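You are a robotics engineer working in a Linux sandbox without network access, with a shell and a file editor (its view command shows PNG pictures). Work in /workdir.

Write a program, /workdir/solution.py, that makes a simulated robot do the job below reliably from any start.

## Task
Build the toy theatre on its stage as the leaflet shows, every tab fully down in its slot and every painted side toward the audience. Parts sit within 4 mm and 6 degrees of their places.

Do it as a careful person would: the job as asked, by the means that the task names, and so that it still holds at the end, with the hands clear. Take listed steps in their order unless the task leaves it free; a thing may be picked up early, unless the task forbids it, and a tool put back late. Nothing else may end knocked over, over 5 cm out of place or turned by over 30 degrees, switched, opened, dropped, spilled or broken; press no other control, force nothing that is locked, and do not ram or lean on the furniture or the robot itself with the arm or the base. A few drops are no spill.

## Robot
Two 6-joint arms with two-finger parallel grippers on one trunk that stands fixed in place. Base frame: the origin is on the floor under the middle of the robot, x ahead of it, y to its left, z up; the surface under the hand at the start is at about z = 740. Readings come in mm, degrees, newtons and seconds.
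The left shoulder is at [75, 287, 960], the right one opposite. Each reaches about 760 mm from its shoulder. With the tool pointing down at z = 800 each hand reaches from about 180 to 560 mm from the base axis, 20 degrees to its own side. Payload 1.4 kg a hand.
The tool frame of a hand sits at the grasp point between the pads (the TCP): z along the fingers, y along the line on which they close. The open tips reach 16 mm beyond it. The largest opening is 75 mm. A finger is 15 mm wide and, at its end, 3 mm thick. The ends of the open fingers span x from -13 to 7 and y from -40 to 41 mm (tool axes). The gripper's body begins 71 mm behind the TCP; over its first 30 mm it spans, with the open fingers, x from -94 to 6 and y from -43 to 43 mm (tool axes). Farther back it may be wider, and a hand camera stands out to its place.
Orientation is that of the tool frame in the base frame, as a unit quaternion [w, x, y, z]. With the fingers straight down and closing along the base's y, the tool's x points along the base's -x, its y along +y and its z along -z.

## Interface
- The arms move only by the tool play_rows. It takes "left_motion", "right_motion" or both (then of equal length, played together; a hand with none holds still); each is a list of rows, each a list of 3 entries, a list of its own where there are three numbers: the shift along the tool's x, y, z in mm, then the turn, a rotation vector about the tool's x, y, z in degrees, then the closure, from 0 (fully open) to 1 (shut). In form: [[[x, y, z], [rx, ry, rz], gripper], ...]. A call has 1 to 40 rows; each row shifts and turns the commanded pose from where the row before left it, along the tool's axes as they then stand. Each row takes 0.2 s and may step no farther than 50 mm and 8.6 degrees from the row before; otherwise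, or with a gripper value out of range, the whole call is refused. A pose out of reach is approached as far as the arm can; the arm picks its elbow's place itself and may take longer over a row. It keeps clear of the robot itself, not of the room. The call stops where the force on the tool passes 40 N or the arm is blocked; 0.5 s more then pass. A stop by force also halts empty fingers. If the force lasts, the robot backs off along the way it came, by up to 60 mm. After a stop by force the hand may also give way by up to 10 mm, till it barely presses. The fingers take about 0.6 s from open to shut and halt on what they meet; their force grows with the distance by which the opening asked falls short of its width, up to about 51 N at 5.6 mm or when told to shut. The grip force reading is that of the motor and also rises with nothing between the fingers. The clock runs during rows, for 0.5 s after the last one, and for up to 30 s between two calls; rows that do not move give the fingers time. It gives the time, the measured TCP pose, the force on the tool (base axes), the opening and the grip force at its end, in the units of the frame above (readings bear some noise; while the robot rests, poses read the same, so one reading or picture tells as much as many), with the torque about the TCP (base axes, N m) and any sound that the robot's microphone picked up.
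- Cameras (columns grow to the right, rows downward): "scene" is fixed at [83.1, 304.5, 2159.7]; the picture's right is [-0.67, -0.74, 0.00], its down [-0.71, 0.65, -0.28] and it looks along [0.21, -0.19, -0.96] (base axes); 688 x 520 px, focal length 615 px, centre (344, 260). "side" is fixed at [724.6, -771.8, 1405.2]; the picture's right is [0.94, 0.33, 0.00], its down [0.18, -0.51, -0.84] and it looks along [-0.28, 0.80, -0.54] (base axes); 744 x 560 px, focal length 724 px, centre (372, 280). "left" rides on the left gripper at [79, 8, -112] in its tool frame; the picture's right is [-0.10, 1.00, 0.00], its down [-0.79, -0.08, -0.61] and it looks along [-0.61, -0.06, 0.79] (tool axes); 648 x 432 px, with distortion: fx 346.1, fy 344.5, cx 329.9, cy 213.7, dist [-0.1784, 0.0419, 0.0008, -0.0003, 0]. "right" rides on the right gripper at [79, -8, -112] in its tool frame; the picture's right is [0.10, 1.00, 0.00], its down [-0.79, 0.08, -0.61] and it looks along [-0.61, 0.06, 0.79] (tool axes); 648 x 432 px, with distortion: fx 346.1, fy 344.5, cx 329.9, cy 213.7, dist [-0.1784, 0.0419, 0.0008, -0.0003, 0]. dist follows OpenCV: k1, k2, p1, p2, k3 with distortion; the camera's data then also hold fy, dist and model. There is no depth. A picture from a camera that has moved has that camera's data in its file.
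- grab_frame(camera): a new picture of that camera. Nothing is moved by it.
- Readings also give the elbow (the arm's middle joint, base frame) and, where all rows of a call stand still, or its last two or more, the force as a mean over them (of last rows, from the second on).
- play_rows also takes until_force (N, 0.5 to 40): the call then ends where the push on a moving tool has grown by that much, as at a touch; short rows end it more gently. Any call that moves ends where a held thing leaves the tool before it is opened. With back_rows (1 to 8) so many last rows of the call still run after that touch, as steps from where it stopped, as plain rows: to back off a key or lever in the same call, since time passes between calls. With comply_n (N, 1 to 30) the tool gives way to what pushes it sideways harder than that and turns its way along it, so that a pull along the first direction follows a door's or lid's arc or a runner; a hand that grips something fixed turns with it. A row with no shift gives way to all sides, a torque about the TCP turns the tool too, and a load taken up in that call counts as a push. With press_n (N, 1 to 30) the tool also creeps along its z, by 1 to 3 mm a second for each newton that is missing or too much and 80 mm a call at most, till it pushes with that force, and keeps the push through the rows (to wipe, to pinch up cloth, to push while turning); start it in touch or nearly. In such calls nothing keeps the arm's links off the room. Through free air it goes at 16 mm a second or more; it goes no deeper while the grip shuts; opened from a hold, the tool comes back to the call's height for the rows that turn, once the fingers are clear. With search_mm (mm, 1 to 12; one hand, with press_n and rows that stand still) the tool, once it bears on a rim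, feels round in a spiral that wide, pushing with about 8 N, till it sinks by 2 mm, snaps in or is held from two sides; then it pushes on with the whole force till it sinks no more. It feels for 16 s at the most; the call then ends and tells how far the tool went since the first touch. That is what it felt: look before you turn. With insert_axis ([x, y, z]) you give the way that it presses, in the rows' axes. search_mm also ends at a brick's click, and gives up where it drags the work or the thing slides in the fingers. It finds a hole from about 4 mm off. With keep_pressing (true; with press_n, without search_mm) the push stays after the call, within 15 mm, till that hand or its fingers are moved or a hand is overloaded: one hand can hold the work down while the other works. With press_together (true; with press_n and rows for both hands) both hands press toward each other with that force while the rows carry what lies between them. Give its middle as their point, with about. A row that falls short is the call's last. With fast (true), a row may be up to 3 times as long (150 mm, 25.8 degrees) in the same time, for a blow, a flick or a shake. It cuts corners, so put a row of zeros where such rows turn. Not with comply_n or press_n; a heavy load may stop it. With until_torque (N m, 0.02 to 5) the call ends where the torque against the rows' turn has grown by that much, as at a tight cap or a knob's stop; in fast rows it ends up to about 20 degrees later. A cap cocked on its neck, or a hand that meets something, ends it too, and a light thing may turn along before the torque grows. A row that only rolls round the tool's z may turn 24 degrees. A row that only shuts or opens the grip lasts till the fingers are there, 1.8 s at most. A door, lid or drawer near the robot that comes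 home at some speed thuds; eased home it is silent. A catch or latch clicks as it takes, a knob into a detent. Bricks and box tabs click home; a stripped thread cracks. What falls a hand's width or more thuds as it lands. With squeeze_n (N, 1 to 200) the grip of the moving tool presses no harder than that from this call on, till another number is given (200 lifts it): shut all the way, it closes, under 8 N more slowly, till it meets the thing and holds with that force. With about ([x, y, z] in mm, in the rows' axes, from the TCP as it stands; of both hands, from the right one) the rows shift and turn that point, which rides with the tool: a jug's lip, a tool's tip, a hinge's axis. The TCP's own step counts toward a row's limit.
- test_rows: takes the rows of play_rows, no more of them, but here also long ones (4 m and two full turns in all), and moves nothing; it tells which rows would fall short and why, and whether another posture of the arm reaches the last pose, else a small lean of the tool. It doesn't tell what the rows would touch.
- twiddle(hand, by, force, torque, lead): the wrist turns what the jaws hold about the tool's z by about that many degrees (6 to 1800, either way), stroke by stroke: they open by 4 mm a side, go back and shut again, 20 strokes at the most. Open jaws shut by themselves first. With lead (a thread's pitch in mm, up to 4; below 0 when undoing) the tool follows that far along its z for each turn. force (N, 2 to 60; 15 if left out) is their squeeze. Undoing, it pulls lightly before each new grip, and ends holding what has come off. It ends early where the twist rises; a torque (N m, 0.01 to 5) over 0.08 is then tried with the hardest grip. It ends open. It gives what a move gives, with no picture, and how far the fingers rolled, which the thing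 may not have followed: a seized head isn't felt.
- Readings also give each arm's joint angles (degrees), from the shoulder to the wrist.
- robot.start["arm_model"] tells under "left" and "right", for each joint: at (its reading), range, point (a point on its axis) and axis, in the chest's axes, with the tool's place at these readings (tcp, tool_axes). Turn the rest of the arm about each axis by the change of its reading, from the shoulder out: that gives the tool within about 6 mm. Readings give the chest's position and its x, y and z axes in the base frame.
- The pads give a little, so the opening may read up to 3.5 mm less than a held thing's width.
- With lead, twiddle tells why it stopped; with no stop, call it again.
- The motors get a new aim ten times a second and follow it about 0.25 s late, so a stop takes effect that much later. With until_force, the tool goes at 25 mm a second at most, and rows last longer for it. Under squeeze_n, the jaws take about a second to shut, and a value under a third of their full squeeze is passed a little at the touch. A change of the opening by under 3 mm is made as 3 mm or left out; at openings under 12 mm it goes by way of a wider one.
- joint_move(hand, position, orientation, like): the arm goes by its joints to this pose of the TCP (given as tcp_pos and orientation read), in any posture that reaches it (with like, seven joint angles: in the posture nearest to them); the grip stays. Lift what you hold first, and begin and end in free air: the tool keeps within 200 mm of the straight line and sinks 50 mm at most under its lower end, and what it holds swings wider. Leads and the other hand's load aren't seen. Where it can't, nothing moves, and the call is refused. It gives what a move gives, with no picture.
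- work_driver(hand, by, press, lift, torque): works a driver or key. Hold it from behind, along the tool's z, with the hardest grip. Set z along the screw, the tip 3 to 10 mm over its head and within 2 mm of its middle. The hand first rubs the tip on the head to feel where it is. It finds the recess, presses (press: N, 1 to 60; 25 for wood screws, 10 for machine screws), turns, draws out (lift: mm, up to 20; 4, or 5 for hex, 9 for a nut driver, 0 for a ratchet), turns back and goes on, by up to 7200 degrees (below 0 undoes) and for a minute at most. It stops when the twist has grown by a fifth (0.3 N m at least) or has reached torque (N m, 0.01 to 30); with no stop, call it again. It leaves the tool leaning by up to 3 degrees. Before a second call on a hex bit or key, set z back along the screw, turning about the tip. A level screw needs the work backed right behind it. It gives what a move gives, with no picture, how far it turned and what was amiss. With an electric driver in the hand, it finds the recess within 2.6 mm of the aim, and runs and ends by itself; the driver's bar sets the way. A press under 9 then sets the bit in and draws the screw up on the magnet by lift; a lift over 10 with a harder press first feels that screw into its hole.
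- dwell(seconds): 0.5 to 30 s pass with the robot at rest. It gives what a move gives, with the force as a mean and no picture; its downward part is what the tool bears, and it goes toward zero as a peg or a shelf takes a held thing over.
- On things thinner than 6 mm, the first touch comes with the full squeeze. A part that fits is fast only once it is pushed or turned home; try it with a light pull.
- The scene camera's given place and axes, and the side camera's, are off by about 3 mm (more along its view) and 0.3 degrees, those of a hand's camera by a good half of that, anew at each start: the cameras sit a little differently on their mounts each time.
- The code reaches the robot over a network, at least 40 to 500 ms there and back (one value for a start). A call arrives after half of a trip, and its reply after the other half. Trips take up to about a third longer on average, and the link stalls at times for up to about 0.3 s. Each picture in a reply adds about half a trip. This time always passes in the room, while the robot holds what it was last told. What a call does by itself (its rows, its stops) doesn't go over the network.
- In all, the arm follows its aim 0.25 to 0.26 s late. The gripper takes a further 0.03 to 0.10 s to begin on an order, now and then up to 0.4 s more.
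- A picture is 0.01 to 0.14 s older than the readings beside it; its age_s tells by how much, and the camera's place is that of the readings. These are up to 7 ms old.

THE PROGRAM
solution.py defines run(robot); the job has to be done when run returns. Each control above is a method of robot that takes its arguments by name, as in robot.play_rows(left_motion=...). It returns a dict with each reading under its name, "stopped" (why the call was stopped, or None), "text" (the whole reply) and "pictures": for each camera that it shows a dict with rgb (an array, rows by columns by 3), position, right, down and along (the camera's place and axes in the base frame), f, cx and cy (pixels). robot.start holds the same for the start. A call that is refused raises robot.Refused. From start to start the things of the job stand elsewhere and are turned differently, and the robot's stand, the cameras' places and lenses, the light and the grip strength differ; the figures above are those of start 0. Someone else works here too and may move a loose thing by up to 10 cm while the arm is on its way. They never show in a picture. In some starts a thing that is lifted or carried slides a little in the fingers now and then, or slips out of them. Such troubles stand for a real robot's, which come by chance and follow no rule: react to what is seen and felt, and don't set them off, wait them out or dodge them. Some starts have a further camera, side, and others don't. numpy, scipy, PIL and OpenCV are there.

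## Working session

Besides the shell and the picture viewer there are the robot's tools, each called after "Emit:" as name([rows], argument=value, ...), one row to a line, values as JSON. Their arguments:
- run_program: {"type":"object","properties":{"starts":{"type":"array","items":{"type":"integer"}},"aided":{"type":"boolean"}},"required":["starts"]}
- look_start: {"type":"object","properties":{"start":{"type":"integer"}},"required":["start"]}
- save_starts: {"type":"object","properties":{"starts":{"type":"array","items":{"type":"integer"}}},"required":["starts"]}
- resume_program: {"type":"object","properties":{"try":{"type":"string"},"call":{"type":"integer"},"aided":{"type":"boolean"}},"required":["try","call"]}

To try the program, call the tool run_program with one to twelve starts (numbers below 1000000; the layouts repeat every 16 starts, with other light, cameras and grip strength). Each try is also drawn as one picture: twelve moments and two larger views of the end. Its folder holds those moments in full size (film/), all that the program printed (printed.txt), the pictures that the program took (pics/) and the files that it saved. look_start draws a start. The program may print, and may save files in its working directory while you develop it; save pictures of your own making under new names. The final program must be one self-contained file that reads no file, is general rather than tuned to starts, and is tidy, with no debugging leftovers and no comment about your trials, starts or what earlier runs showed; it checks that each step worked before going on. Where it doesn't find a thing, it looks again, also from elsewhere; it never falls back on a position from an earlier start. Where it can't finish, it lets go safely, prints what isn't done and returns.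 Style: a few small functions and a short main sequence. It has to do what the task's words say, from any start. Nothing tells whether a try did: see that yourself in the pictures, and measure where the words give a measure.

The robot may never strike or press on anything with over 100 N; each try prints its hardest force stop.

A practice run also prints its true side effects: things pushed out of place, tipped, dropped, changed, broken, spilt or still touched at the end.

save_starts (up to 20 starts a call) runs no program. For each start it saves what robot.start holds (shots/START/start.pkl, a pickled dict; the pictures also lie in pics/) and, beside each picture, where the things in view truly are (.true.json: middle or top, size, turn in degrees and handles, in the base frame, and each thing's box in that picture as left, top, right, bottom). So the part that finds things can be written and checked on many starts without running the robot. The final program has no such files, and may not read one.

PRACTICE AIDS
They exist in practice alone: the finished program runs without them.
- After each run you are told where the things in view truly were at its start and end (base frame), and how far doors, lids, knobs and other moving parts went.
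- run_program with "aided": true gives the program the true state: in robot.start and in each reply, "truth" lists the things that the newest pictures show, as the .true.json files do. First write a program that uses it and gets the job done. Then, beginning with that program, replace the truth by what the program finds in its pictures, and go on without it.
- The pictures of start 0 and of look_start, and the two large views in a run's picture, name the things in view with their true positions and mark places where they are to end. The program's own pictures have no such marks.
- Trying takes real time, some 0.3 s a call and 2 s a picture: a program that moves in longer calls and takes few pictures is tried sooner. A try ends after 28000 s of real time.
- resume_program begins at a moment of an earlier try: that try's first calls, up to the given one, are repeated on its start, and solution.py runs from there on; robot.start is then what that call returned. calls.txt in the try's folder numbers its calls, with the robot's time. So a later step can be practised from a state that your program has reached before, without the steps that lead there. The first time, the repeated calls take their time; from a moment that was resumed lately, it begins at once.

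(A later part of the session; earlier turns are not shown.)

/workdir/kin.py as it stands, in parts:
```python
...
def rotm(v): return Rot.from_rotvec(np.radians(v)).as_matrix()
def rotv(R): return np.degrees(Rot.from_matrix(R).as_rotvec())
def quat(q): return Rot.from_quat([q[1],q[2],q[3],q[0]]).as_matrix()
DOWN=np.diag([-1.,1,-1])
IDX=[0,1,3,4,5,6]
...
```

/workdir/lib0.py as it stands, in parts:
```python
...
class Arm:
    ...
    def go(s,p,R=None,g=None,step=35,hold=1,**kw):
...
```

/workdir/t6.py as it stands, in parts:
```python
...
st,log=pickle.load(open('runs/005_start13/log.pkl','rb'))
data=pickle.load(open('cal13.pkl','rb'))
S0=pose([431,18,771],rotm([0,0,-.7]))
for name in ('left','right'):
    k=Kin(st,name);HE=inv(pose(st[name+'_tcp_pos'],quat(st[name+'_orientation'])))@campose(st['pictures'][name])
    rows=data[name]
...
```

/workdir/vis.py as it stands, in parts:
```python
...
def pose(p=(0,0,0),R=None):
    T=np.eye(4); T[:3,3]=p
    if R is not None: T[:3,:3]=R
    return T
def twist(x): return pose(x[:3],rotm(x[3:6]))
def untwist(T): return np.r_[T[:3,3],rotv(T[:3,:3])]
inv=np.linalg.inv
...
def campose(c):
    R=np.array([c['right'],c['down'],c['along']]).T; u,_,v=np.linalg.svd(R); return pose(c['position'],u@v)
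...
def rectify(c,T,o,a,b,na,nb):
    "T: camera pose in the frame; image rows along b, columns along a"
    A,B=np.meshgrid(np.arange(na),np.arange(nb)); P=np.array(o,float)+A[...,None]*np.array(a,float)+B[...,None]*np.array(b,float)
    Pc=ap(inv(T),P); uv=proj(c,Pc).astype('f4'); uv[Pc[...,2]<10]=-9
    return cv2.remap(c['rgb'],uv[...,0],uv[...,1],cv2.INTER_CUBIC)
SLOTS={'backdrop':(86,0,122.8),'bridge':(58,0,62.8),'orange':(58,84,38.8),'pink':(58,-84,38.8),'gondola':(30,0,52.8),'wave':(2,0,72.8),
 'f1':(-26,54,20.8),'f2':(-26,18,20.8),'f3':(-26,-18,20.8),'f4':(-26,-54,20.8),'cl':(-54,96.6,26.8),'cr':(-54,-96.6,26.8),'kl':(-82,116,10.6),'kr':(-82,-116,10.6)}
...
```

```bash
cd /workdir
cat >> kin.py <<'E'
def ry(a): c,s=np.cos(np.radians(a)),np.sin(np.radians(a)); return np.array([[c,0,s],[0,1,0],[-s,0,c]])
def rz(a): c,s=np.cos(np.radians(a)),np.sin(np.radians(a)); return np.array([[c,-s,0],[s,c,0],[0,0,1]])
def rx(a): c,s=np.cos(np.radians(a)),np.sin(np.radians(a)); return np.array([[1,0,0],[0,c,-s],[0,s,c]])
def fk(q,s):
    R=rz(-s*q[0]);p=np.array([60,300*s,960.])+R@[20,0,0]
    R=R@ry(q[1]);p=p+R@[0,0,264];R=R@ry(q[2]);p=p+R@[-60,0,245];R=R@ry(q[3]);p=p+R@[0,0,74]
    R=R@rx(-s*(q[4]-90))@rz(-s*q[5]); return p+R@[44,0,166.3],R
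def ik(p,R,s):
    W=p-R@[44,0,166.3]-[60,300*s,960]; th=np.degrees(np.arctan2(W[1],W[0])); M=rz(-th)@R; W=rz(-th)@W
    pitch=np.degrees(np.arctan2(M[0,2],M[2,2]))%360; M=ry(-pitch)@M
    b=np.degrees(np.arctan2(-M[1,2],M[2,2])); M=rx(-b)@M; roll=np.degrees(np.arctan2(M[1,0],M[0,0]))
    V=W-ry(pitch)@[0,0,74]-[20,0,0]; d=np.hypot(V[0],V[2]); l=np.hypot(60,245)
    ce=(d*d-264**2-l*l)/(2*264*l); e=np.arccos(np.clip(ce,-1,1))
    q1=np.degrees(np.arctan2(V[0],V[2])-np.arctan2(l*np.sin(e),264+l*np.cos(e))); q2=np.degrees(e+np.arctan2(60,245))
    return np.array([-s*th,q1,q2,pitch-q1-q2,90-s*b,-s*roll]),264+l-d
E
cat > t8.py <<'E'
from vis import *
for s in range(16):
    st=pickle.load(open(f'shots/{s}/start.pkl','rb'))
    for n,sg in (('left',1),('right',-1)):
        m=st['arm_model'][n];q=np.array(m['at'])[IDX];p,R=fk(q,sg)
        if s<5:print(s,n,p-st[n+'_tcp_pos'],rotv(R@quat(st[n+'_orientation']).T),ik(p,R,sg)[0]-q,np.array(m['range'])[IDX].ravel())
st,log=pickle.load(open('runs/005_start13/log.pkl','rb'))
E=[]
for l in log:
    n=l['name'];sg=1 if n=='left' else -1;p,R=fk(np.array(l['r'][n+'_joint angles'])[IDX],sg);E.append(np.r_[p-l['r'][n+'_tcp_pos'],rotv(R@quat(l['r'][n+'_orientation']).T)])
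print(np.mean(E,0),np.std(E,0))
E
python3 t8.py
```

```text
0 left [-0.09 -0.03 -0.06] [-0.02 -0.02  0.01] [ 0.  0. -0.  0.  0.  0.] [-148.  173.  -88.  118.    2.  175.  -88.   88.    2.  178. -118.  118.]
0 right [-0.05 -0.03 -0.17] [ 0.06 -0.02  0.02] [ 0.  0.  0. -0.  0.  0.] [-148.  173.  -88.  118.    2.  175.  -88.   88.    2.  178. -118.  118.]
1 left [-0.   -0.15  0.02] [-0.07 -0.02  0.08] [ 0. -0.  0. -0.  0. -0.] [-148.  173.  -88.  118.    2.  175.  -88.   88.    2.  178. -118.  118.]
1 right [ 0.01 -0.12  0.08] [ 0.   -0.03  0.07] [ 0. -0.  0.  0.  0.  0.] [-148.  173.  -88.  118.    2.  175.  -88.   88.    2.  178. -118.  118.]
2 left [-0.11  0.09  0.11] [-0.02 -0.04 -0.06] [-0.  0. -0.  0.  0. -0.] [-148.  173.  -88.  118.    2.  175.  -88.   88.    2.  178. -118.  118.]
2 right [ 0.   -0.04  0.09] [0.03 0.05 0.05] [-0. -0.  0.  0.  0. -0.] [-148.  173.  -88.  118.    2.  175.  -88.   88.    2.  178. -118.  118.]
3 left [-0.12  0.03  0.03] [-0.07  0.06  0.03] [-0.  0. -0.  0.  0. -0.] [-148.  173.  -88.  118.    2.  175.  -88.   88.    2.  178. -118.  118.]
3 right [ 0.03 -0.01 -0.08] [ 0.04 -0.04 -0.03] [0. 0. 0. 0. 0. 0.] [-148.  173.  -88.  118.    2.  175.  -88.   88.    2.  178. -118.  118.]
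4 left [ 0.04  0.05 -0.03] [-0.01 -0.02  0.  ] [ 0.  0. -0.  0.  0.  0.] [-148.  173.  -88.  118.    2.  175.  -88.   88.    2.  178. -118.  118.]
4 right [0.07 0.1  0.04] [-0.   -0.04 -0.06] [ 0. -0.  0. -0.  0.  0.] [-148.  173.  -88.  118.    2.  175.  -88.   88.    2.  178. -118.  118.]
[-0.    0.06 -0.04  0.01  0.01  0.  ] [0.19 0.2  0.22 0.06 0.06 0.05]
```

```bash
cd /workdir; cat > t9.py <<'E'
from vis import *
import json
LIM=np.array([[-148,173],[-88,118],[2,175],[-88,88],[2,178],[-118,118.]])
# name: rack X,Y ; slot X,Y ; grip z above stage ; arm
PT={'bridge':(-25,332,58,0,55,1),'gondola':(-80,230,30,0,28,1),'wave':(-135,324,2,0,19,1),'harl':(-80,-310,-26,54,48,-1),'lady':(-80,-366,-26,18,48,-1),'doctor':(-80,-255,-26,-54,48,-1),
'orange':(30,212,58,84,100,1),'pink':(30,302,58,-84,100,1),'backdrop':(87,282,86,0,115,1),'curtL':(85,-212,-54,96.6,105,-1),'curtR':(85,-292,-54,-96.6,105,-1),'colL':(30,-327,-82,116,105,-1),'colR':(30,-374,-82,-116,105,-1),'crest':(-135,-282,-82,0,180,-1)}
def ok(p,R,s):
    for dz in (0,25):
        q,slack=ik(p+[0,0,dz],R,s)
        if slack<6 or (q<LIM[:,0]+3).any() or (q>LIM[:,1]-3).any(): return False
    return True
def rng(v): 
    if not v: return '-'
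    out=[];a=b=v[0]
    for x in v[1:]+[None]:
        if x is not None and x-b<=5: b=x
        else: out.append(f'{a}..{b}');a=b=x
    return ','.join(out)
SS={}
for s in range(16):
    st=pickle.load(open(f'shots/{s}/start.pkl','rb'))
    print(s,[st['arm_model'][n]['range'][3] for n in ('left','right')],end=' ')
    SS[s]=[t for t in json.load(open(f'shots/{s}/pics/000_scene.true.json'))['things'] if t['name']=='toy stage'][0]['centre']
print()
for s in (15,5,2,0,11,7,10,12):
    c=np.array(SS[s]);c[2]=771;print('==',s,c)
    for k,(a,b,x,y,z,sg) in PT.items():
        out=[]
        for arm,where in ((sg,'both'),(sg,'pick'),(-sg,'place')):
          for roll in (-90,90):
            good=[]
            for phi in range(-90,91,5):
                R=rx(-arm*phi)@rz(roll*arm)@DOWN
                if (where=='place' or ok(c+[a,b,z],R,arm)) and (where=='pick' or ok(c+[x,y,z],R,arm)): good.append(phi)
            out.append(rng(good))
        print(f'{k:9}','both: out',out[0].ljust(12),'in',out[1].ljust(12),'| pick',out[2].ljust(14),out[3].ljust(14),'| other place',out[4].ljust(10),out[5])
E
python3 t9.py
```

```text
0 [[2.0, 175.0], [2.0, 175.0]] 1 [[2.0, 175.0], [2.0, 175.0]] 2 [[2.0, 175.0], [2.0, 175.0]] 3 [[2.0, 175.0], [2.0, 175.0]] 4 [[2.0, 175.0], [2.0, 175.0]] 5 [[2.0, 175.0], [2.0, 175.0]] 6 [[2.0, 175.0], [2.0, 175.0]] 7 [[2.0, 175.0], [2.0, 175.0]] 8 [[2.0, 175.0], [2.0, 175.0]] 9 [[2.0, 175.0], [2.0, 175.0]] 10 [[2.0, 175.0], [2.0, 175.0]] 11 [[2.0, 175.0], [2.0, 175.0]] 12 [[2.0, 175.0], [2.0, 175.0]] 13 [[2.0, 175.0], [2.0, 175.0]] 14 [[2.0, 175.0], [2.0, 175.0]] 15 [[2.0, 175.0], [2.0, 175.0]] 
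== 15 [377.  71. 771.]
bridge    both: out -15..20      in 5..50        | pick -85..20        -70..50        | other place 20..90     -
gondola   both: out -25..40      in 10..65       | pick -80..40        -40..80        | other place 10..85     -
wave      both: out -30..10      in 15..65       | pick -90..10        -60..70        | other place 5..85      -
harl      both: out 15..55       in -            | pick -65..55        -25..85        | other place -40..85    0..85
lady      both: out 5..40        in -            | pick -75..40        -40..80        | other place -30..85    15..70
doctor    both: out -10..70      in -            | pick -55..70        -10..85        | other place -20..85    -
orange    both: out -25..50      in -20..65      | pick -60..50        -45..65        | other place 40..90     -
pink      both: out 10..35       in -            | pick -75..35        -65..45        | other place 5..90      -
backdrop  both: out 5..40        in 0..35        | pick -65..40        -65..35        | other place 30..90     -
curtL     both: out 25..85       in -            | pick -15..85        -20..85        | other place -40..75    -10..85
curtR     both: out -15..70      in -            | pick -35..70        -35..75        | other place -5..85     -
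colL      both: out 25..60       in -            | pick -50..60        -40..70        | other place -45..70    -10..85
colR      both: out -20..50      in -            | pick -60..50        -50..60        | other place -5..85     -
crest     both: out 10..60       in -            | pick -20..60        -10..75        | other place -5..90     -
== 5 [446. -85. 771.]
bridge    both: out 40..60       in -            | pick -55..60        -40..75        | other place 5..90      -10..75
gondola   both: out 30..85       in -            | pick -45..85        -5..85         | other place -10..90    -5..75
wave      both: out 20..55       in -            | pick -70..55        -25..85        | other place -20..85    0..75
harl      both: out -10..25      in 40..40       | pick -85..25        -70..55        | other place 5..85      -
lady      both: out -15..10      in 10..40       | pick -85..10        -85..40        | other place 15..90     -
doctor    both: out -35..35      in -15..65      | pick -75..35        -55..65        | other place 30..90     -
orange    both: out 30..85       in 35..35       | pick -5..85         -15..85        | other place 30..90     30..40
pink      both: out 60..70       in -            | pick -30..70        -35..75        | other place -5..80     -15..80
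backdrop  both: out 55..70       in -            | pick 10..70         -5..70         | other place 30..90     10..75
curtL     both: out 0..35        in -            | pick -30..35        -30..30        | other place -5..90     -
curtR     both: out -35..15      in -20..0       | pick -65..15        -60..0         | other place 35..90     -
colL      both: out 0..25        in -            | pick -80..25        -75..20        | other place -10..85    -
colR      both: out -45..20      in -20..10      | pick -85..20        -85..10        | other place 35..90     -
crest     both: out 0..25        in 15..30       | pick -70..25        -60..30        | other place 20..90     -
== 2 [490.  -4. 771.]
bridge    both: out 40..45       in 25..45       | pick -65..45        -60..55        | other place 40..90     20..50
gondola   both: out 25..65       in 25..40       | pick -55..65        -35..80        | other place 25..90     20..45
wave      both: out 15..40       in -            | pick -75..40        -50..70        | other place 15..90     35..35
harl      both: out 20..45       in -            | pick -70..45        -50..65        | other place -5..90     10..60
lady      both: out 10..35       in -            | pick -80..35        -65..55        | other place 5..90      -
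doctor    both: out -5..60       in 5..65        | pick -60..60        -40..75        | other place 20..90     -
orange    both: out 35..70       in 15..70       | pick -10..70        -20..70        | other place 60..90     -
pink      both: out -            in -            | pick -40..40        -40..40        | other place 35..90     15..75
backdrop  both: out -            in -            | pick -              -              | other place 60..90     45..55
curtL     both: out -            in -            | pick -              -              | other place -10..90    0..75
curtR     both: out -            in -            | pick -              -              | other place 30..90     -
colL      both: out 25..30       in -            | pick -50..30        -50..25        | other place -20..85    -5..80
colR      both: out -20..20      in -5..10       | pick -65..20        -65..10        | other place 30..90     -
crest     both: out 15..45       in -            | pick -40..45        -35..50        | other place 15..90     -
== 0 [485.  40. 771.]
bridge    both: out 30..35       in 10..45       | pick -75..35        -65..45        | other place 45..90     -
gondola   both: out 15..55       in 5..60        | pick -65..55        -40..75        | other place 30..90     -
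wave      both: out 5..30        in 10..60       | pick -80..30        -60..65        | other place 20..90     -
harl      both: out 30..55       in -            | pick -65..55        -40..75        | other place -15..90    -5..75
lady      both: out 20..45       in -            | pick -70..45        -55..65        | other place -5..90     5..65
doctor    both: out 5..65        in -            | pick -50..65        -30..80        | other place 10..90     -
orange    both: out 25..60       in 5..60        | pick -25..60        -30..60        | other place 65..90     -
pink      both: out -            in -            | pick -55..30        -55..25        | other place 40..90     20..65
backdrop  both: out -            in -            | pick -              -              | other place 65..90     -
curtL     both: out 50..70       in -            | pick 50..70         30..70         | other place -20..85    -15..85
curtR     both: out -            in -            | pick -              -              | other place 20..90     -
colL      both: out 35..45       in -            | pick -35..45        -35..45        | other place -30..80    -15..85
colR      both: out -10..30      in 10..25       | pick -55..30        -50..25        | other place 15..90     -
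crest     both: out 20..60       in -            | pick -30..60        -25..65        | other place 10..90     35..45
== 11 [439. 112. 771.]
bridge    both: out -5..15       in -15..35      | pick -85..15        -80..35        | other place 45..90     -
gondola   both: out -20..35      in -10..65      | pick -80..35        -55..65        | other place 35..90     -
wave      both: out -25..5       in -10..55      | pick -85..5         -75..55        | other place 25..90     -
harl      both: out 35..70       in -            | pick -55..70        -20..85        | other place -40..80    -20..85
lady      both: out 25..55       in -            | pick -65..55        -35..80        | other place -30..85    -10..85
doctor    both: out 10..85       in -            | pick -40..85        -5..85         | other place -15..85    15..60
orange    both: out -15..45      in -25..50      | pick -60..45        -55..50        | other place 65..90     -
pink      both: out 20..30       in 10..25       | pick -80..30        -75..25        | other place 30..90     -
backdrop  both: out -            in -            | pick -70..10        -65..-5        | other place 55..90     -
curtL     both: out 40..85       in -            | pick 20..85         0..80          | other place -40..70    -25..80
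curtR     both: out 5..75        in -            | pick 5..75          -10..75        | other place -5..85     -
colL      both: out 40..70       in -            | pick -30..70        -35..75        | other place -50..60    -30..80
colR      both: out -5..60       in -            | pick -45..60        -45..65        | other place -5..85     -
crest     both: out 25..75       in -            | pick -15..75        -5..85         | other place -5..85     5..80
== 7 [480. 154. 771.]
bridge    both: out 5..10        in -15..20      | pick -80..10        -85..20        | other place 65..90     -
gondola   both: out -15..30      in -25..55      | pick -80..30        -65..55        | other place 55..90     -
wave      both: out -25..-5      in -25..40      | pick -85..-5        -85..40        | other place 45..90     -
harl      both: out 50..80       in -            | pick -40..80        -15..85        | other place -40..70    -30..80
lady      both: out 45..70       in -            | pick -50..70        -30..80        | other place -35..80    -25..85
doctor    both: out 30..85       in -            | pick -30..85        0..75          | other place -20..85    -5..80
orange    both: out -5..25       in -15..20      | pick -65..25        -65..20        | other place -          -
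pink      both: out -            in -            | pick -85..10        -85..0         | other place 55..90     -
backdrop  both: out -            in -            | pick -75..-30       -75..-50       | other place 75..90     -
curtL     both: out 60..90       in -            | pick 50..90         30..70         | other place -45..60    -40..70
curtR     both: out 45..85       in -            | pick 45..85         20..85         | other place -5..90     15..60
colL      both: out 55..80       in -            | pick -5..80         -15..80        | other place -55..55    -40..70
colR      both: out 5..65        in -            | pick -15..65        -20..70        | other place -5..90     -
crest     both: out 40..85       in -            | pick -10..85        0..85          | other place -5..80     -10..85
== 10 [523.  52. 771.]
bridge    both: out -            in -            | pick -75..35        -70..30        | other place 65..90     -
gondola   both: out 30..55       in 10..70       | pick -60..55        -45..70        | other place 50..90     -
wave      both: out 15..30       in 0..60        | pick -80..30        -65..60        | other place 40..90     -
harl      both: out 40..60       in -            | pick -55..60        -40..70        | other place -5..85     -15..80
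lady      both: out 35..50       in -            | pick -65..50        -55..60        | other place 5..90      -5..70
doctor    both: out 20..70       in 35..35       | pick -45..70        -30..80        | other place 20..90     -
orange    both: out -            in -            | pick 15..25         0..30          | other place 80..90     -
pink      both: out -            in -            | pick -40..0         -40..-15       | other place 60..90     45..65
backdrop  both: out -            in -            | pick -              -              | other place 80..90     -
curtL     both: out -            in -            | pick -              -              | other place -15..85    -20..85
curtR     both: out -            in -            | pick -              -              | other place 25..90     -
colL      both: out -            in -            | pick -              -              | other place -25..80    -20..85
colR      both: out -            in -            | pick -              -              | other place 25..90     -
crest     both: out 35..60       in -            | pick -20..60        -20..65        | other place 15..90     15..60
== 12 [529. 111. 771.]
bridge    both: out -            in -            | pick -85..25        -80..15        | other place 75..90     -
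gondola   both: out 25..45       in 5..55        | pick -70..45        -60..55        | other place 60..90     -
wave      both: out 5..15        in -15..45      | pick -85..15        -80..45        | other place 50..90     -
harl      both: out 55..70       in -            | pick -40..70        -30..80        | other place -20..80    -25..80
lady      both: out 50..60       in -            | pick -55..60        -40..70        | other place -10..85    -20..85
doctor    both: out 35..85       in -            | pick -30..85        -15..85        | other place 10..90     0..65
orange    both: out -            in -            | pick -              -              | other place -          -
pink      both: out -            in -            | pick -70..-10       -70..-30       | other place 65..90     -
backdrop  both: out -            in -            | pick -              -              | other place -          -
curtL     both: out 85..85       in -            | pick 85..85         -              | other place -25..70    -30..75
curtR     both: out -            in -            | pick -              -              | other place 15..90     30..40
colL      both: out -            in -            | pick 35..50         15..50         | other place -40..65    -35..75
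colR      both: out -            in -            | pick -              -              | other place 10..90     -
crest     both: out 45..75       in -            | pick -10..75        -10..80        | other place 10..85     0..80
```

```bash
cd /workdir
cat > t10.py <<'E'
from vis import *
st,log=pickle.load(open('runs/005_start13/log.pkl','rb'))
data=pickle.load(open('cal13.pkl','rb'))
S0=pose([431,18,771],rotm([0,0,-.7]));CAM={}
for name,sg,idx in (('left',1,range(21)),('right',-1,range(21,42))):
    HE=inv(pose(st[name+'_tcp_pos'],quat(st[name+'_orientation'])))@campose(st['pictures'][name])
    Q=[ik(*(lambda T:(T[:3,3],T[:3,:3]))(campose(log[i]['pic'])@inv(HE)),sg)[0] for i in idx]
    def pred(x,q): return inv(S0@twist([x[0],x[1],0,0,0,x[2]]))@pose(*fk(q+x[3:9],sg))@twist(x[9:15])@HE
    def f(x): return np.r_[np.concatenate([untwist(T@pred(x,q))/[.7,.7,.7,.15,.15,.15] for (qm,T,Tm),q in zip(data[name],Q)]),x[:3]/[.5,.5,.3],x[3:9]/3,x[9:15]/[1.5,1.5,1.5,.2,.2,.2]]
    x=least_squares(f,np.zeros(15)).x;print(x)
    for i,q in zip(idx,Q): CAM[i]=pred(x,q)
    for i,(qm,T,Tm) in zip(idx,data[name]): CAM[i]=inv(T)
pickle.dump(CAM,open('cam13.pkl','wb'))
def top(i,y0):
    im=rectify(log[i]['pic'],CAM[i],[140,y0,0],[0,-.5,0],[-.5,0,0],640,680)[...,::-1].copy(); im=cv2.convertScaleAbs(im,alpha=1.5)
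    for X in range(-200,141,20): cv2.line(im,(0,(140-X)*2),(8,(140-X)*2),(0,255,255));cv2.putText(im,str(X),(9,(140-X)*2+4),0,.35,(0,255,255))
    for Y in range(y0-320,y0+1,20): cv2.line(im,((y0-Y)*2,0),((y0-Y)*2,8),(0,255,255));cv2.putText(im,str(Y),((y0-Y)*2-12,20),0,.33,(0,255,255))
    return im
cv2.imwrite('v/a.png',np.vstack([np.hstack([top(15,440),top(16,440),top(14,440)]),np.hstack([top(21,-120),top(34,-120),top(35,-120)])]))
E
python3 t10.py
```

```text
[-1.68  1.04  0.49 -0.9   0.42 -0.21  1.27 -0.34  1.94 -0.91  1.57  0.03  0.17 -0.15 -0.03]
[ 2.23  1.64  0.72  1.01 -1.48  1.9  -3.34  0.95  0.36  1.52 -0.16 -2.13 -0.13 -0.18  0.  ]
```

View /workdir/v/a.png

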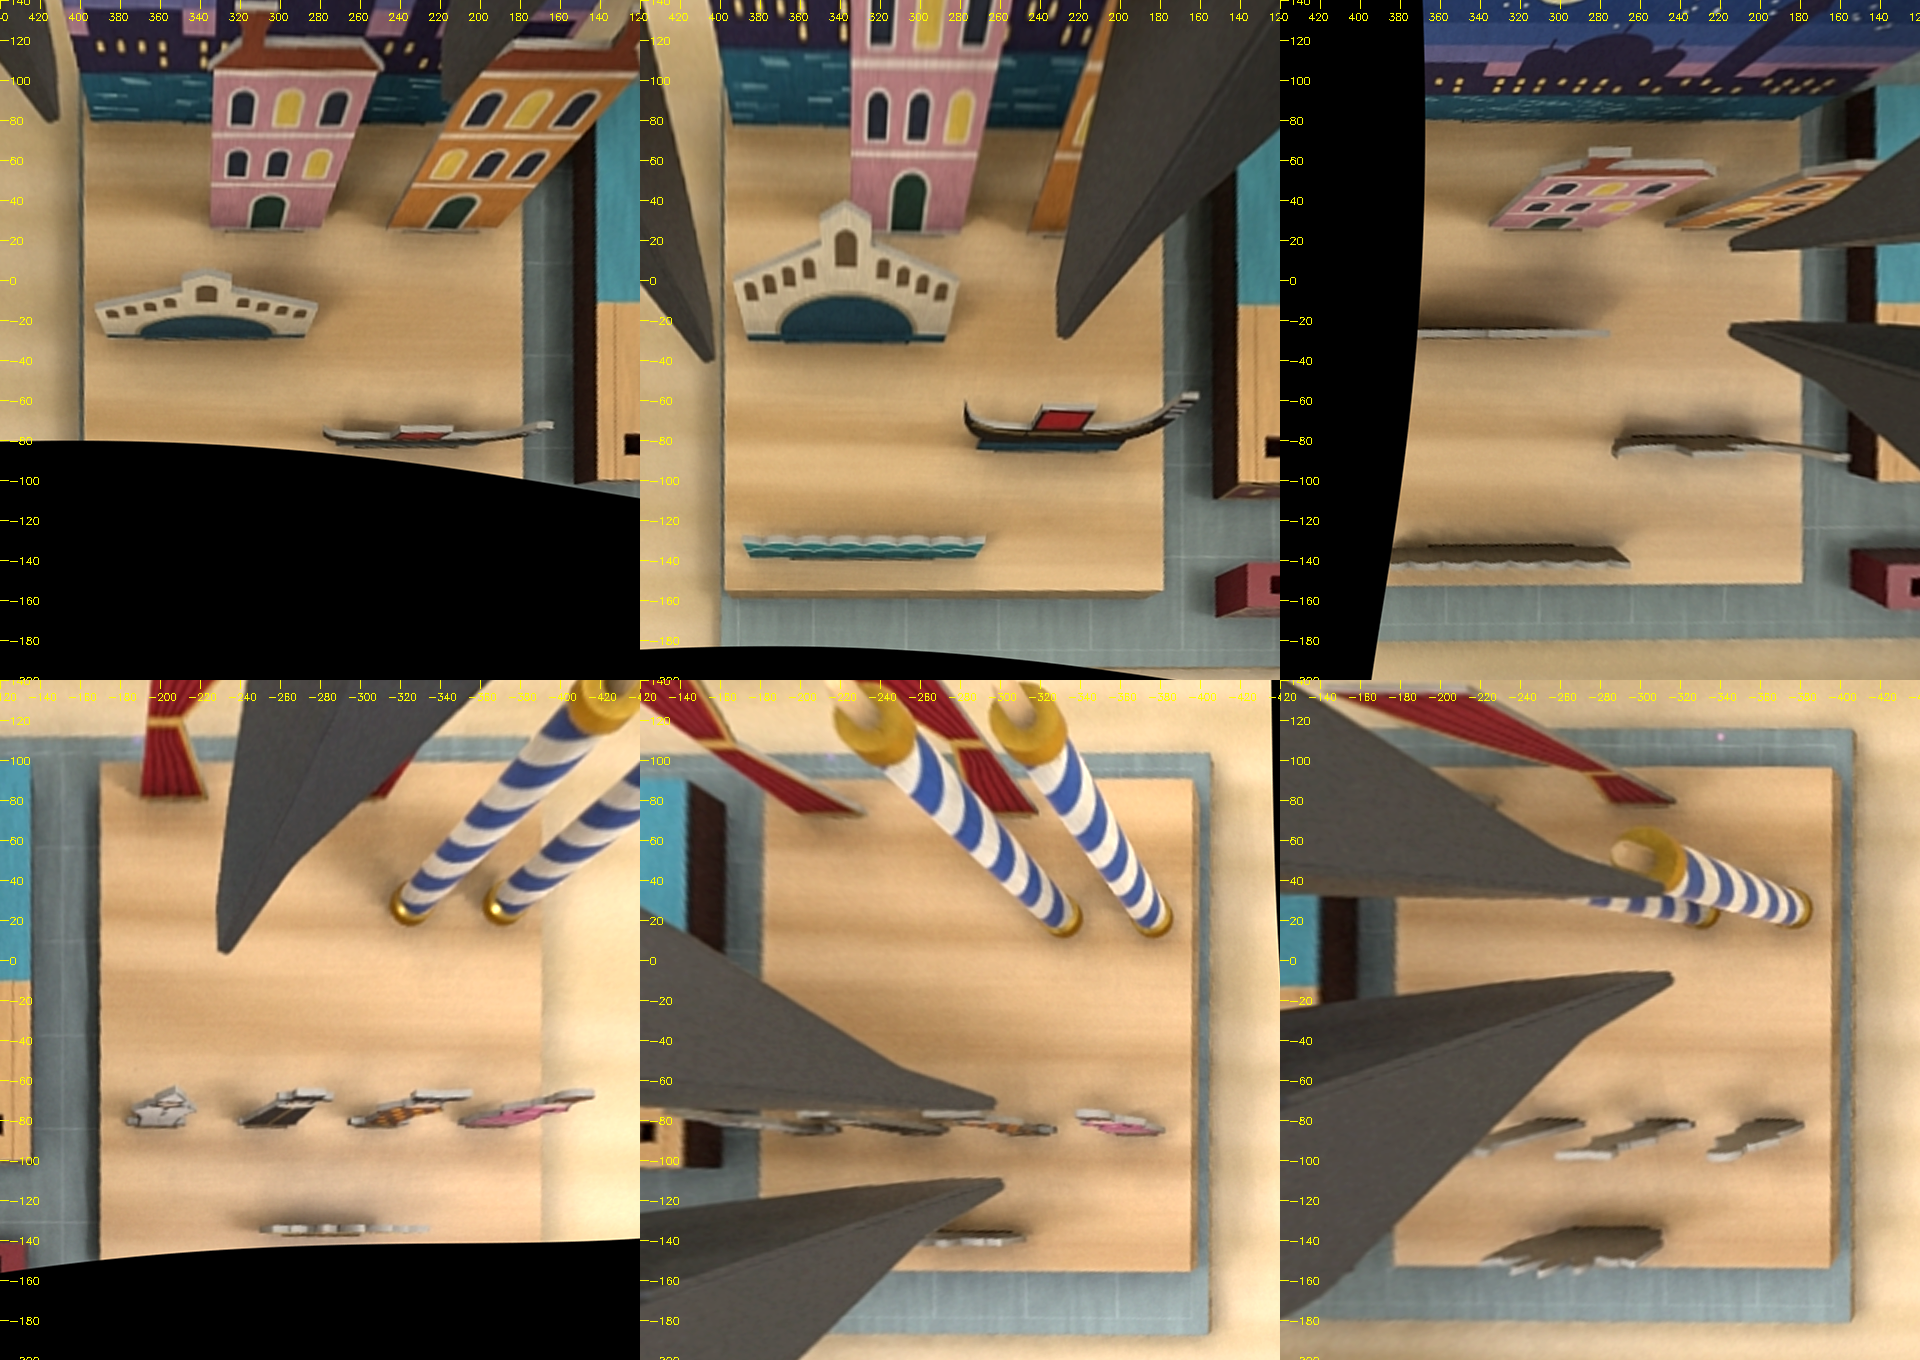

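```bash
cd /workdir; cat lib0.py > solution.py; cat >> solution.py <<'E'
def fine(A,p,R=None,g=None):
    p=np.array(p,float);A.go(p,R,g)
    A.go(A.cp+(p-A.p)*1.2)
def truth(robot,names,cam='scene'):
    r=robot.grab_frame(camera=cam)
    t=r['truth']; t=t['things'] if isinstance(t,dict) else t
    print([(x['name'],x['centre'],x['yaw'],x['tilt']) for x in t if any(n in x['name'] for n in names)])
def run(robot):
    L=Arm(robot,'left');Rr=Arm(robot,'right')
    Rr.go([300,-380,1000]);
    L.go([465,316,960],DOWN,0)
    fine(L,[465,316,915]); robot.grab_frame(camera='left')
    fine(L,[465,316,868]); robot.grab_frame(camera='left')
    L.go(L.cp,g=1,hold=6,squeeze_n=15); truth(robot,['house'],'left')
    L.go(L.cp+[0,0,50],step=10); truth(robot,['house'],'left')
    L.go(L.cp,g=1,hold=6,squeeze_n=200); truth(robot,['house'],'left')
    L.go(L.cp+[0,0,-50],step=5); L.go(L.cp,g=0,hold=5); truth(robot,['house'],'left')
    L.go([465,316,960]);L.go([331,445,900],g=1);fine(L,[331,445,776])
    for i in range(5):
        L.go(L.cp+[0,-10,0],step=4);
        if abs(L.f[1])>25: break
    truth(robot,['stage','wave','gond'])
    L.go([331,445,776]);L.go([331,445,950]);L.go([480,90,950]);L.go([545,90,850]);fine(L,[548,90,776])
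    for i in range(4):
        L.go(L.cp+[-10,0,0],step=4);
        if abs(L.f[0])>25: break
    truth(robot,['stage','wave','gond'])
    L.go([548,90,776]);L.go([500,90,900])
E
```

```text
(no output)
```

Emit:
run_program(starts=[13], aided=true)

```text
start 13: the program ran to its end; ended at 53 s after 40 calls; force stops 1, the hardest at 151 N; side effects: none; picture: runs/006_start13/film.png
truly, at the start (base frame, mm): toy stage middle [431.0, 18.0, 760.0], turned -91.0 degrees; cream bridge middle [411.0, 351.0, 795.0], turned -91.0 degrees; black gondola middle [354.0, 249.0, 781.0], turned -91.0 degrees; teal wave strip middle [300.0, 344.0, 771.0], turned -91.0 degrees; red harlequin figure middle [346.0, -291.0, 791.0], turned -91.0 degrees; pink lady figure middle [345.0, -347.0, 791.0], turned -91.0 degrees; white clown figure middle [348.0, -179.0, 794.0], turned -91.0 degrees; black doctor figure middle [347.0, -235.0, 792.0], turned -91.0 degrees; orange house middle [464.0, 230.0, 822.0], turned -91.0 degrees; pink house middle [465.0, 320.0, 822.0], turned -91.0 degrees; blue backdrop middle [522.0, 299.0, 829.0], turned -91.0 degrees; left red curtain middle [512.0, -195.0, 822.0], turned -91.0 degrees; right red curtain middle [511.0, -275.0, 822.0], turned -91.0 degrees; gold mask crest middle [291.0, -262.0, 784.0], turned -91.0 degrees; striped column middle [456.0, -309.0, 829.0], turned -91.0 degrees; striped column middle [455.0, -356.0, 829.0], turned -91.0 degrees
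truly, at the end (base frame, mm): toy stage middle [431.0, 18.0, 760.0], turned -91.0 degrees; cream bridge middle [413.0, 345.0, 795.0], turned -86.0 degrees; black gondola middle [365.0, 239.0, 781.0], turned -86.0 degrees; teal wave strip middle [304.0, 329.0, 771.0], turned -86.0 degrees; red harlequin figure middle [346.0, -291.0, 791.0], turned -91.0 degrees; pink lady figure middle [345.0, -347.0, 791.0], turned -91.0 degrees; white clown figure middle [348.0, -179.0, 794.0], turned -91.0 degrees; black doctor figure middle [347.0, -235.0, 792.0], turned -91.0 degrees; orange house middle [476.0, 229.0, 822.0], turned -86.0 degrees; pink house middle [473.0, 320.0, 822.0], turned -86.0 degrees; blue backdrop middle [530.0, 305.0, 829.0], turned -86.0 degrees; left red curtain middle [512.0, -195.0, 822.0], turned -91.0 degrees; right red curtain middle [511.0, -275.0, 822.0], turned -91.0 degrees; gold mask crest middle [291.0, -262.0, 784.0], turned -91.0 degrees; striped column middle [456.0, -309.0, 829.0], turned -91.0 degrees; striped column middle [455.0, -356.0, 829.0], turned -91.0 degrees
] f [ 2.1  5.4 -2.2] w 0.0 j [-19.0, 30.4, 0.0, 118.6, 31.2, 91.9, -19.3] None [] 33.6
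left cmd [328.1 392.7 770.5] err [-1.6 11.2 -1.1] [1.8 0.8 0. ] f [ 3.   3.7 -0.2] w 0.0 j [-17.5, 29.9, 0.0, 119.4, 31.0, 92.0, -17.4] None [] 35.0
[('toy stage', [431.0, 18.0, 760.0], -91.0, 0), ('black gondola', [362.0, 235.0, 781.0], -88.0, 0), ('teal wave strip', [303.0, 327.0, 771.0], -88.0, 0)]
left cmd [331. 445. 776.] err [0.8 0.4 1.7] [ 0.8 -0.3  0.3] f [-4.7 -2.7  1. ] w 0.0 j [-24.5, 31.2, 0.0, 114.2, 33.9, 90.6, -24.2] None [] 36.4
left cmd [331. 445. 950.] err [-1.3 -0.4 -6.2] [0.2 1.  0.3] f [-0.2 -1.  -2.5] w 0.0 j [-24.5, 17.3, 0.0, 93.0, 70.5, 90.5, -24.2] None [] 38.2
left cmd [480.  90. 950.] err [-25.5  61.2   3. ] [-0.3 -0.8 -0.1] f [-8.7  3.1 -2.9] w 0.0 j [18.7, 46.9, 0.0, 44.6, 87.6, 89.9, 18.5] None [] 41.0
left cmd [545.  90. 850.] err [-23.3  55.5   1.2] [-0.9 -2.4  0.3] f [-4.1  0.6 -2. ] w 0.0 j [16.9, 71.5, 0.0, 21.0, 84.9, 89.9, 17.3] None [] 42.4
left cmd [548.  90. 776.] err [-17.   57.   49.7] [-0.2 -5.2  0.2] f [ 7.7 -3.4 14.2] w 0.0 j [16.9, 67.5, 0.0, 34.5, 73.0, 91.3, 17.2] None [] 43.8
left cmd [568.4  21.6 716.4] err [-24.3 121.4 108.2] [ 1.1 -6.9  0.7] f [-2.4  3.4 17.8] w 0.0 j [17.5, 77.1, 0.0, 15.4, 81.4, 93.2, 18.0] None [] 44.8
left cmd [558.4  21.6 716.4] err [-19.9 121.8 105.9] [ 1.5 -7.3  0.7] f [ 4.2  2.1 19.2] w 0.0 j [17.8, 68.7, 0.0, 32.7, 72.1, 93.7, 18.2] None [] 46.2
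left cmd [548.4  21.6 716.4] err [-12.3 120.8 106.1] [ 1.3 -8.5  0.5] f [ 5.6  1.7 19.1] w 0.0 j [18.0, 64.6, 0.0, 40.6, 67.0, 93.9, 18.3] None [] 47.6
left cmd [538.4  21.6 716.4] err [ -8.6 109.2 105.5] [  0.7 -10.   -0.7] f [ 2.9 -0.7 18.8] w 0.0 j [19.5, 60.9, 0.0, 47.9, 62.0, 93.9, 18.5] None [] 49.0
left cmd [528.4  21.6 716.4] err [-15.4 106.5  71.5] [ 0.  -5.  -0.7] f [ 1.5 -0.6  1. ] w 10.1 j [19.6, 64.0, 0.0, 49.9, 61.3, 91.7, 18.9] stopped in row 1 (left hand): the force on the tool passed its limit at 151 N (the readings are from after the stop); the commanded pose is now the measured one [] 49.7
[('toy stage', [431.0, 18.0, 760.0], -91.0, 0), ('black gondola', [362.0, 235.0, 781.0], -88.0, 0), ('teal wave strip', [303.0, 327.0, 771.0], -88.0, 0)]
left cmd [548.  90. 776.] err [-21.6  99.   63.5] [-0.5 -4.6 -0.7] f [ 6.4 -2.7 -0.2] w 0.0 j [12.5, 61.0, 0.0, 44.0, 70.4, 90.6, 11.8] None [] 51.2
left cmd [500.  90. 900.] err [-31.4 107.9  55.6] [-0.2 -3.6 -0.9] f [-5.   1.3 -4.4] w 0.0 j [13.0, 43.3, 0.0, 50.0, 83.2, 90.6, 12.1] None [] 52.8
```

```bash
cd /workdir; cut -c1-190 runs/006_start13/printed.txt | head -24; ls runs/006_start13/pics/*.png | xargs -n1 basename | tr '\n' ' '; python3 -c "
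import cv2,numpy as np,glob
fs=sorted(glob.glob('runs/006_start13/pics/*_left.png'))[1:]
ims=[cv2.convertScaleAbs(cv2.imread(f)[::-1,::-1],alpha=1.4) for f in fs]
cv2.imwrite('v/a.png',np.vstack([np.hstack(ims[:3]),np.hstack(ims[3:6])]))"
```

```text
right cmd [ 300. -380. 1000.] err [-1.2  1.8 -0.5] [ 0.1 -0.5 -0.3] f [-3.2  1.3 -0.6] w 74.9 j [-15.4, 5.3, 0.0, 94.7, 80.6, 90.1, -15.4] None [] 2.4
left cmd [465. 316. 960.] err [-0.2 -1.9  2.6] [ 0.1 -0.8  0.2] f [-13.   -1.6  -4. ] w 74.9 j [-1.8, 42.4, 0.0, 50.3, 86.5, 90.1, -1.6] None [] 4.8
left cmd [465. 316. 915.] err [-1.9 -1.2 -4.7] [0.1 0.9 0.1] f [ 7.2 -0.1  1.6] w 74.9 j [-1.8, 42.7, 0.0, 62.1, 76.2, 90.1, -1.7] None [] 6.0
left cmd [467.3 317.4 920.6] err [-1.4 -1.5 -2.8] [0.1 0.2 0.1] f [-4.1 -0.4 -2.7] w 74.9 j [-2.0, 42.7, 0.0, 60.2, 77.3, 90.1, -1.9] None [] 7.0
left cmd [465. 316. 868.] err [ 0.5 -0.5  3.3] [ 0.1 -0.3  0.1] f [3.8 0.2 1.2] w 74.9 j [-2.0, 42.9, 0.0, 70.4, 66.5, 90.1, -1.9] None [] 8.5
left cmd [464.4 316.6 864. ] err [ 0.2 -0.5  3.3] [ 0.1 -0.3  0.1] f [ 7.5 -0.7  0.9] w 74.9 j [-2.0, 42.9, 0.0, 71.3, 65.5, 90.1, -1.9] None [] 9.5
left cmd [464.4 316.6 864. ] err [-0.8 -0.7  1.8] [ 0.1 -0.1  0.1] f [ 1.1 -0.8  0.3] w 58.0 j [-2.0, 42.9, 0.0, 71.7, 65.3, 90.1, -1.9] None [] 13.0
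[('orange house', [464.0, 230.0, 822.0], -91.0, 0), ('pink house', [465.0, 317.0, 824.0], -91.0, 3)]
left cmd [464.4 316.6 914. ] err [-2.1 -1.  -8. ] [0.1 1.  0.1] f [-5.5 -0.5 -2.5] w 58.0 j [-2.0, 42.6, 0.0, 63.2, 75.2, 90.1, -1.9] None [] 14.9
[('orange house', [464.0, 230.0, 822.0], -91.0, 0), ('pink house', [464.0, 317.0, 863.0], -91.0, 3)]
left cmd [464.4 316.6 914. ] err [-1.7 -0.7 -7.7] [0.  0.8 0.2] f [ 1.9  0.2 -1.7] w 57.2 j [-2.0, 42.5, 0.0, 63.2, 75.1, 90.1, -1.9] None [] 17.0
[('orange house', [464.0, 230.0, 822.0], -91.0, 0), ('pink house', [464.0, 317.0, 864.0], -91.0, 3)]
left cmd [464.4 316.6 864. ] err [-0.5 -0.7  5.6] [ 0.1 -0.1  0.2] f [ 0.3 -0.1  1.4] w 57.2 j [-2.0, 42.8, 0.0, 71.0, 66.1, 90.1, -1.9] None [] 20.0
left cmd [464.4 316.6 864. ] err [ 0.7 -0.4  5.4] [ 0.1 -0.3  0.2] f [ 0.9 -1.1  1.7] w 74.9 j [-2.0, 42.8, 0.0, 71.0, 65.8, 90.1, -1.9] None [] 21.9
[('orange house', [464.0, 230.0, 822.0], -91.0, 0), ('pink house', [466.0, 320.0, 822.0], -91.0, 0)]
left cmd [465. 316. 960.] err [-0.6  0.   3.2] [ 0.1 -0.7  0.2] f [-9.7  0.4 -4.8] w 74.9 j [-2.0, 42.6, 0.0, 49.8, 86.9, 90.1, -1.8] None [] 23.5
left cmd [331. 445. 900.] err [ 0.2 -0.6 -2.6] [0.  0.7 0.3] f [5.5 1.5 0.5] w 0.0 j [-24.5, 19.4, 0.0, 100.9, 60.4, 90.3, -24.2] None [] 25.5
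left cmd [331. 445. 776.] err [2.4 1.9 4.6] [ 0.6 -0.6  0.3] f [-2.1 -1.2  3. ] w 0.0 j [-24.7, 31.0, 0.0, 113.6, 34.7, 90.3, -24.4] None [] 27.1
left cmd [328.1 442.7 770.5] err [2.1 1.6 4.5] [ 0.6 -0.3  0.2] f [0.1 0.5 2.5] w 0.0 j [-24.6, 31.2, 0.0, 114.9, 33.2, 90.3, -24.4] None [] 28.1
left cmd [328.1 432.7 770.5] err [0.9 3.4 1.9] [ 0.3 -0.1 -0.1] f [1.  1.4 0.6] w 0.0 j [-23.4, 31.2, 0.0, 115.9, 32.7, 90.3, -23.4] None [] 29.4
left cmd [328.1 422.7 770.5] err [-0.7  2.5 -0.7] [ 0.1  0.5 -0.1] f [ 1.9  1.2 -0.2] w 0.0 j [-21.8, 31.2, 0.0, 116.9, 32.3, 90.2, -21.9] None [] 30.9
left cmd [328.1 412.7 770.5] err [-0.8  8.1 -1.4] [ 1.   0.5 -0.1] f [ 2.6  5.2 -1. ] w 0.0 j [-20.7, 30.9, 0.0, 117.7, 31.6, 91.1, -20.8] None [] 32.2
left cmd [328.1 402.7 770.5] err [-1.5 10.3 -1.2] [ 1.7  0.8 -0.3] f [ 2.1  5.4 -2.2] w 0.0 j [-19.0, 30.4, 0.0, 118.6, 31.2, 91.9, -19.3] None [] 33.6
left cmd [328.1 392.7 770.5] err [-1.6 11.2 -1.1] [1.8 0.8 0. ] f [ 3.   3.7 -0.2] w 0.0 j [-17.5, 29.9, 0.0, 119.4, 31.0, 92.0, -17.4] None [] 35.0
000_left.png 000_right.png 000_scene.png 000_side.png 006_left.png 009_left.png 012_left.png 014_left.png 016_left.png 020_left.png 032_scene.png 045_scene.png 
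```

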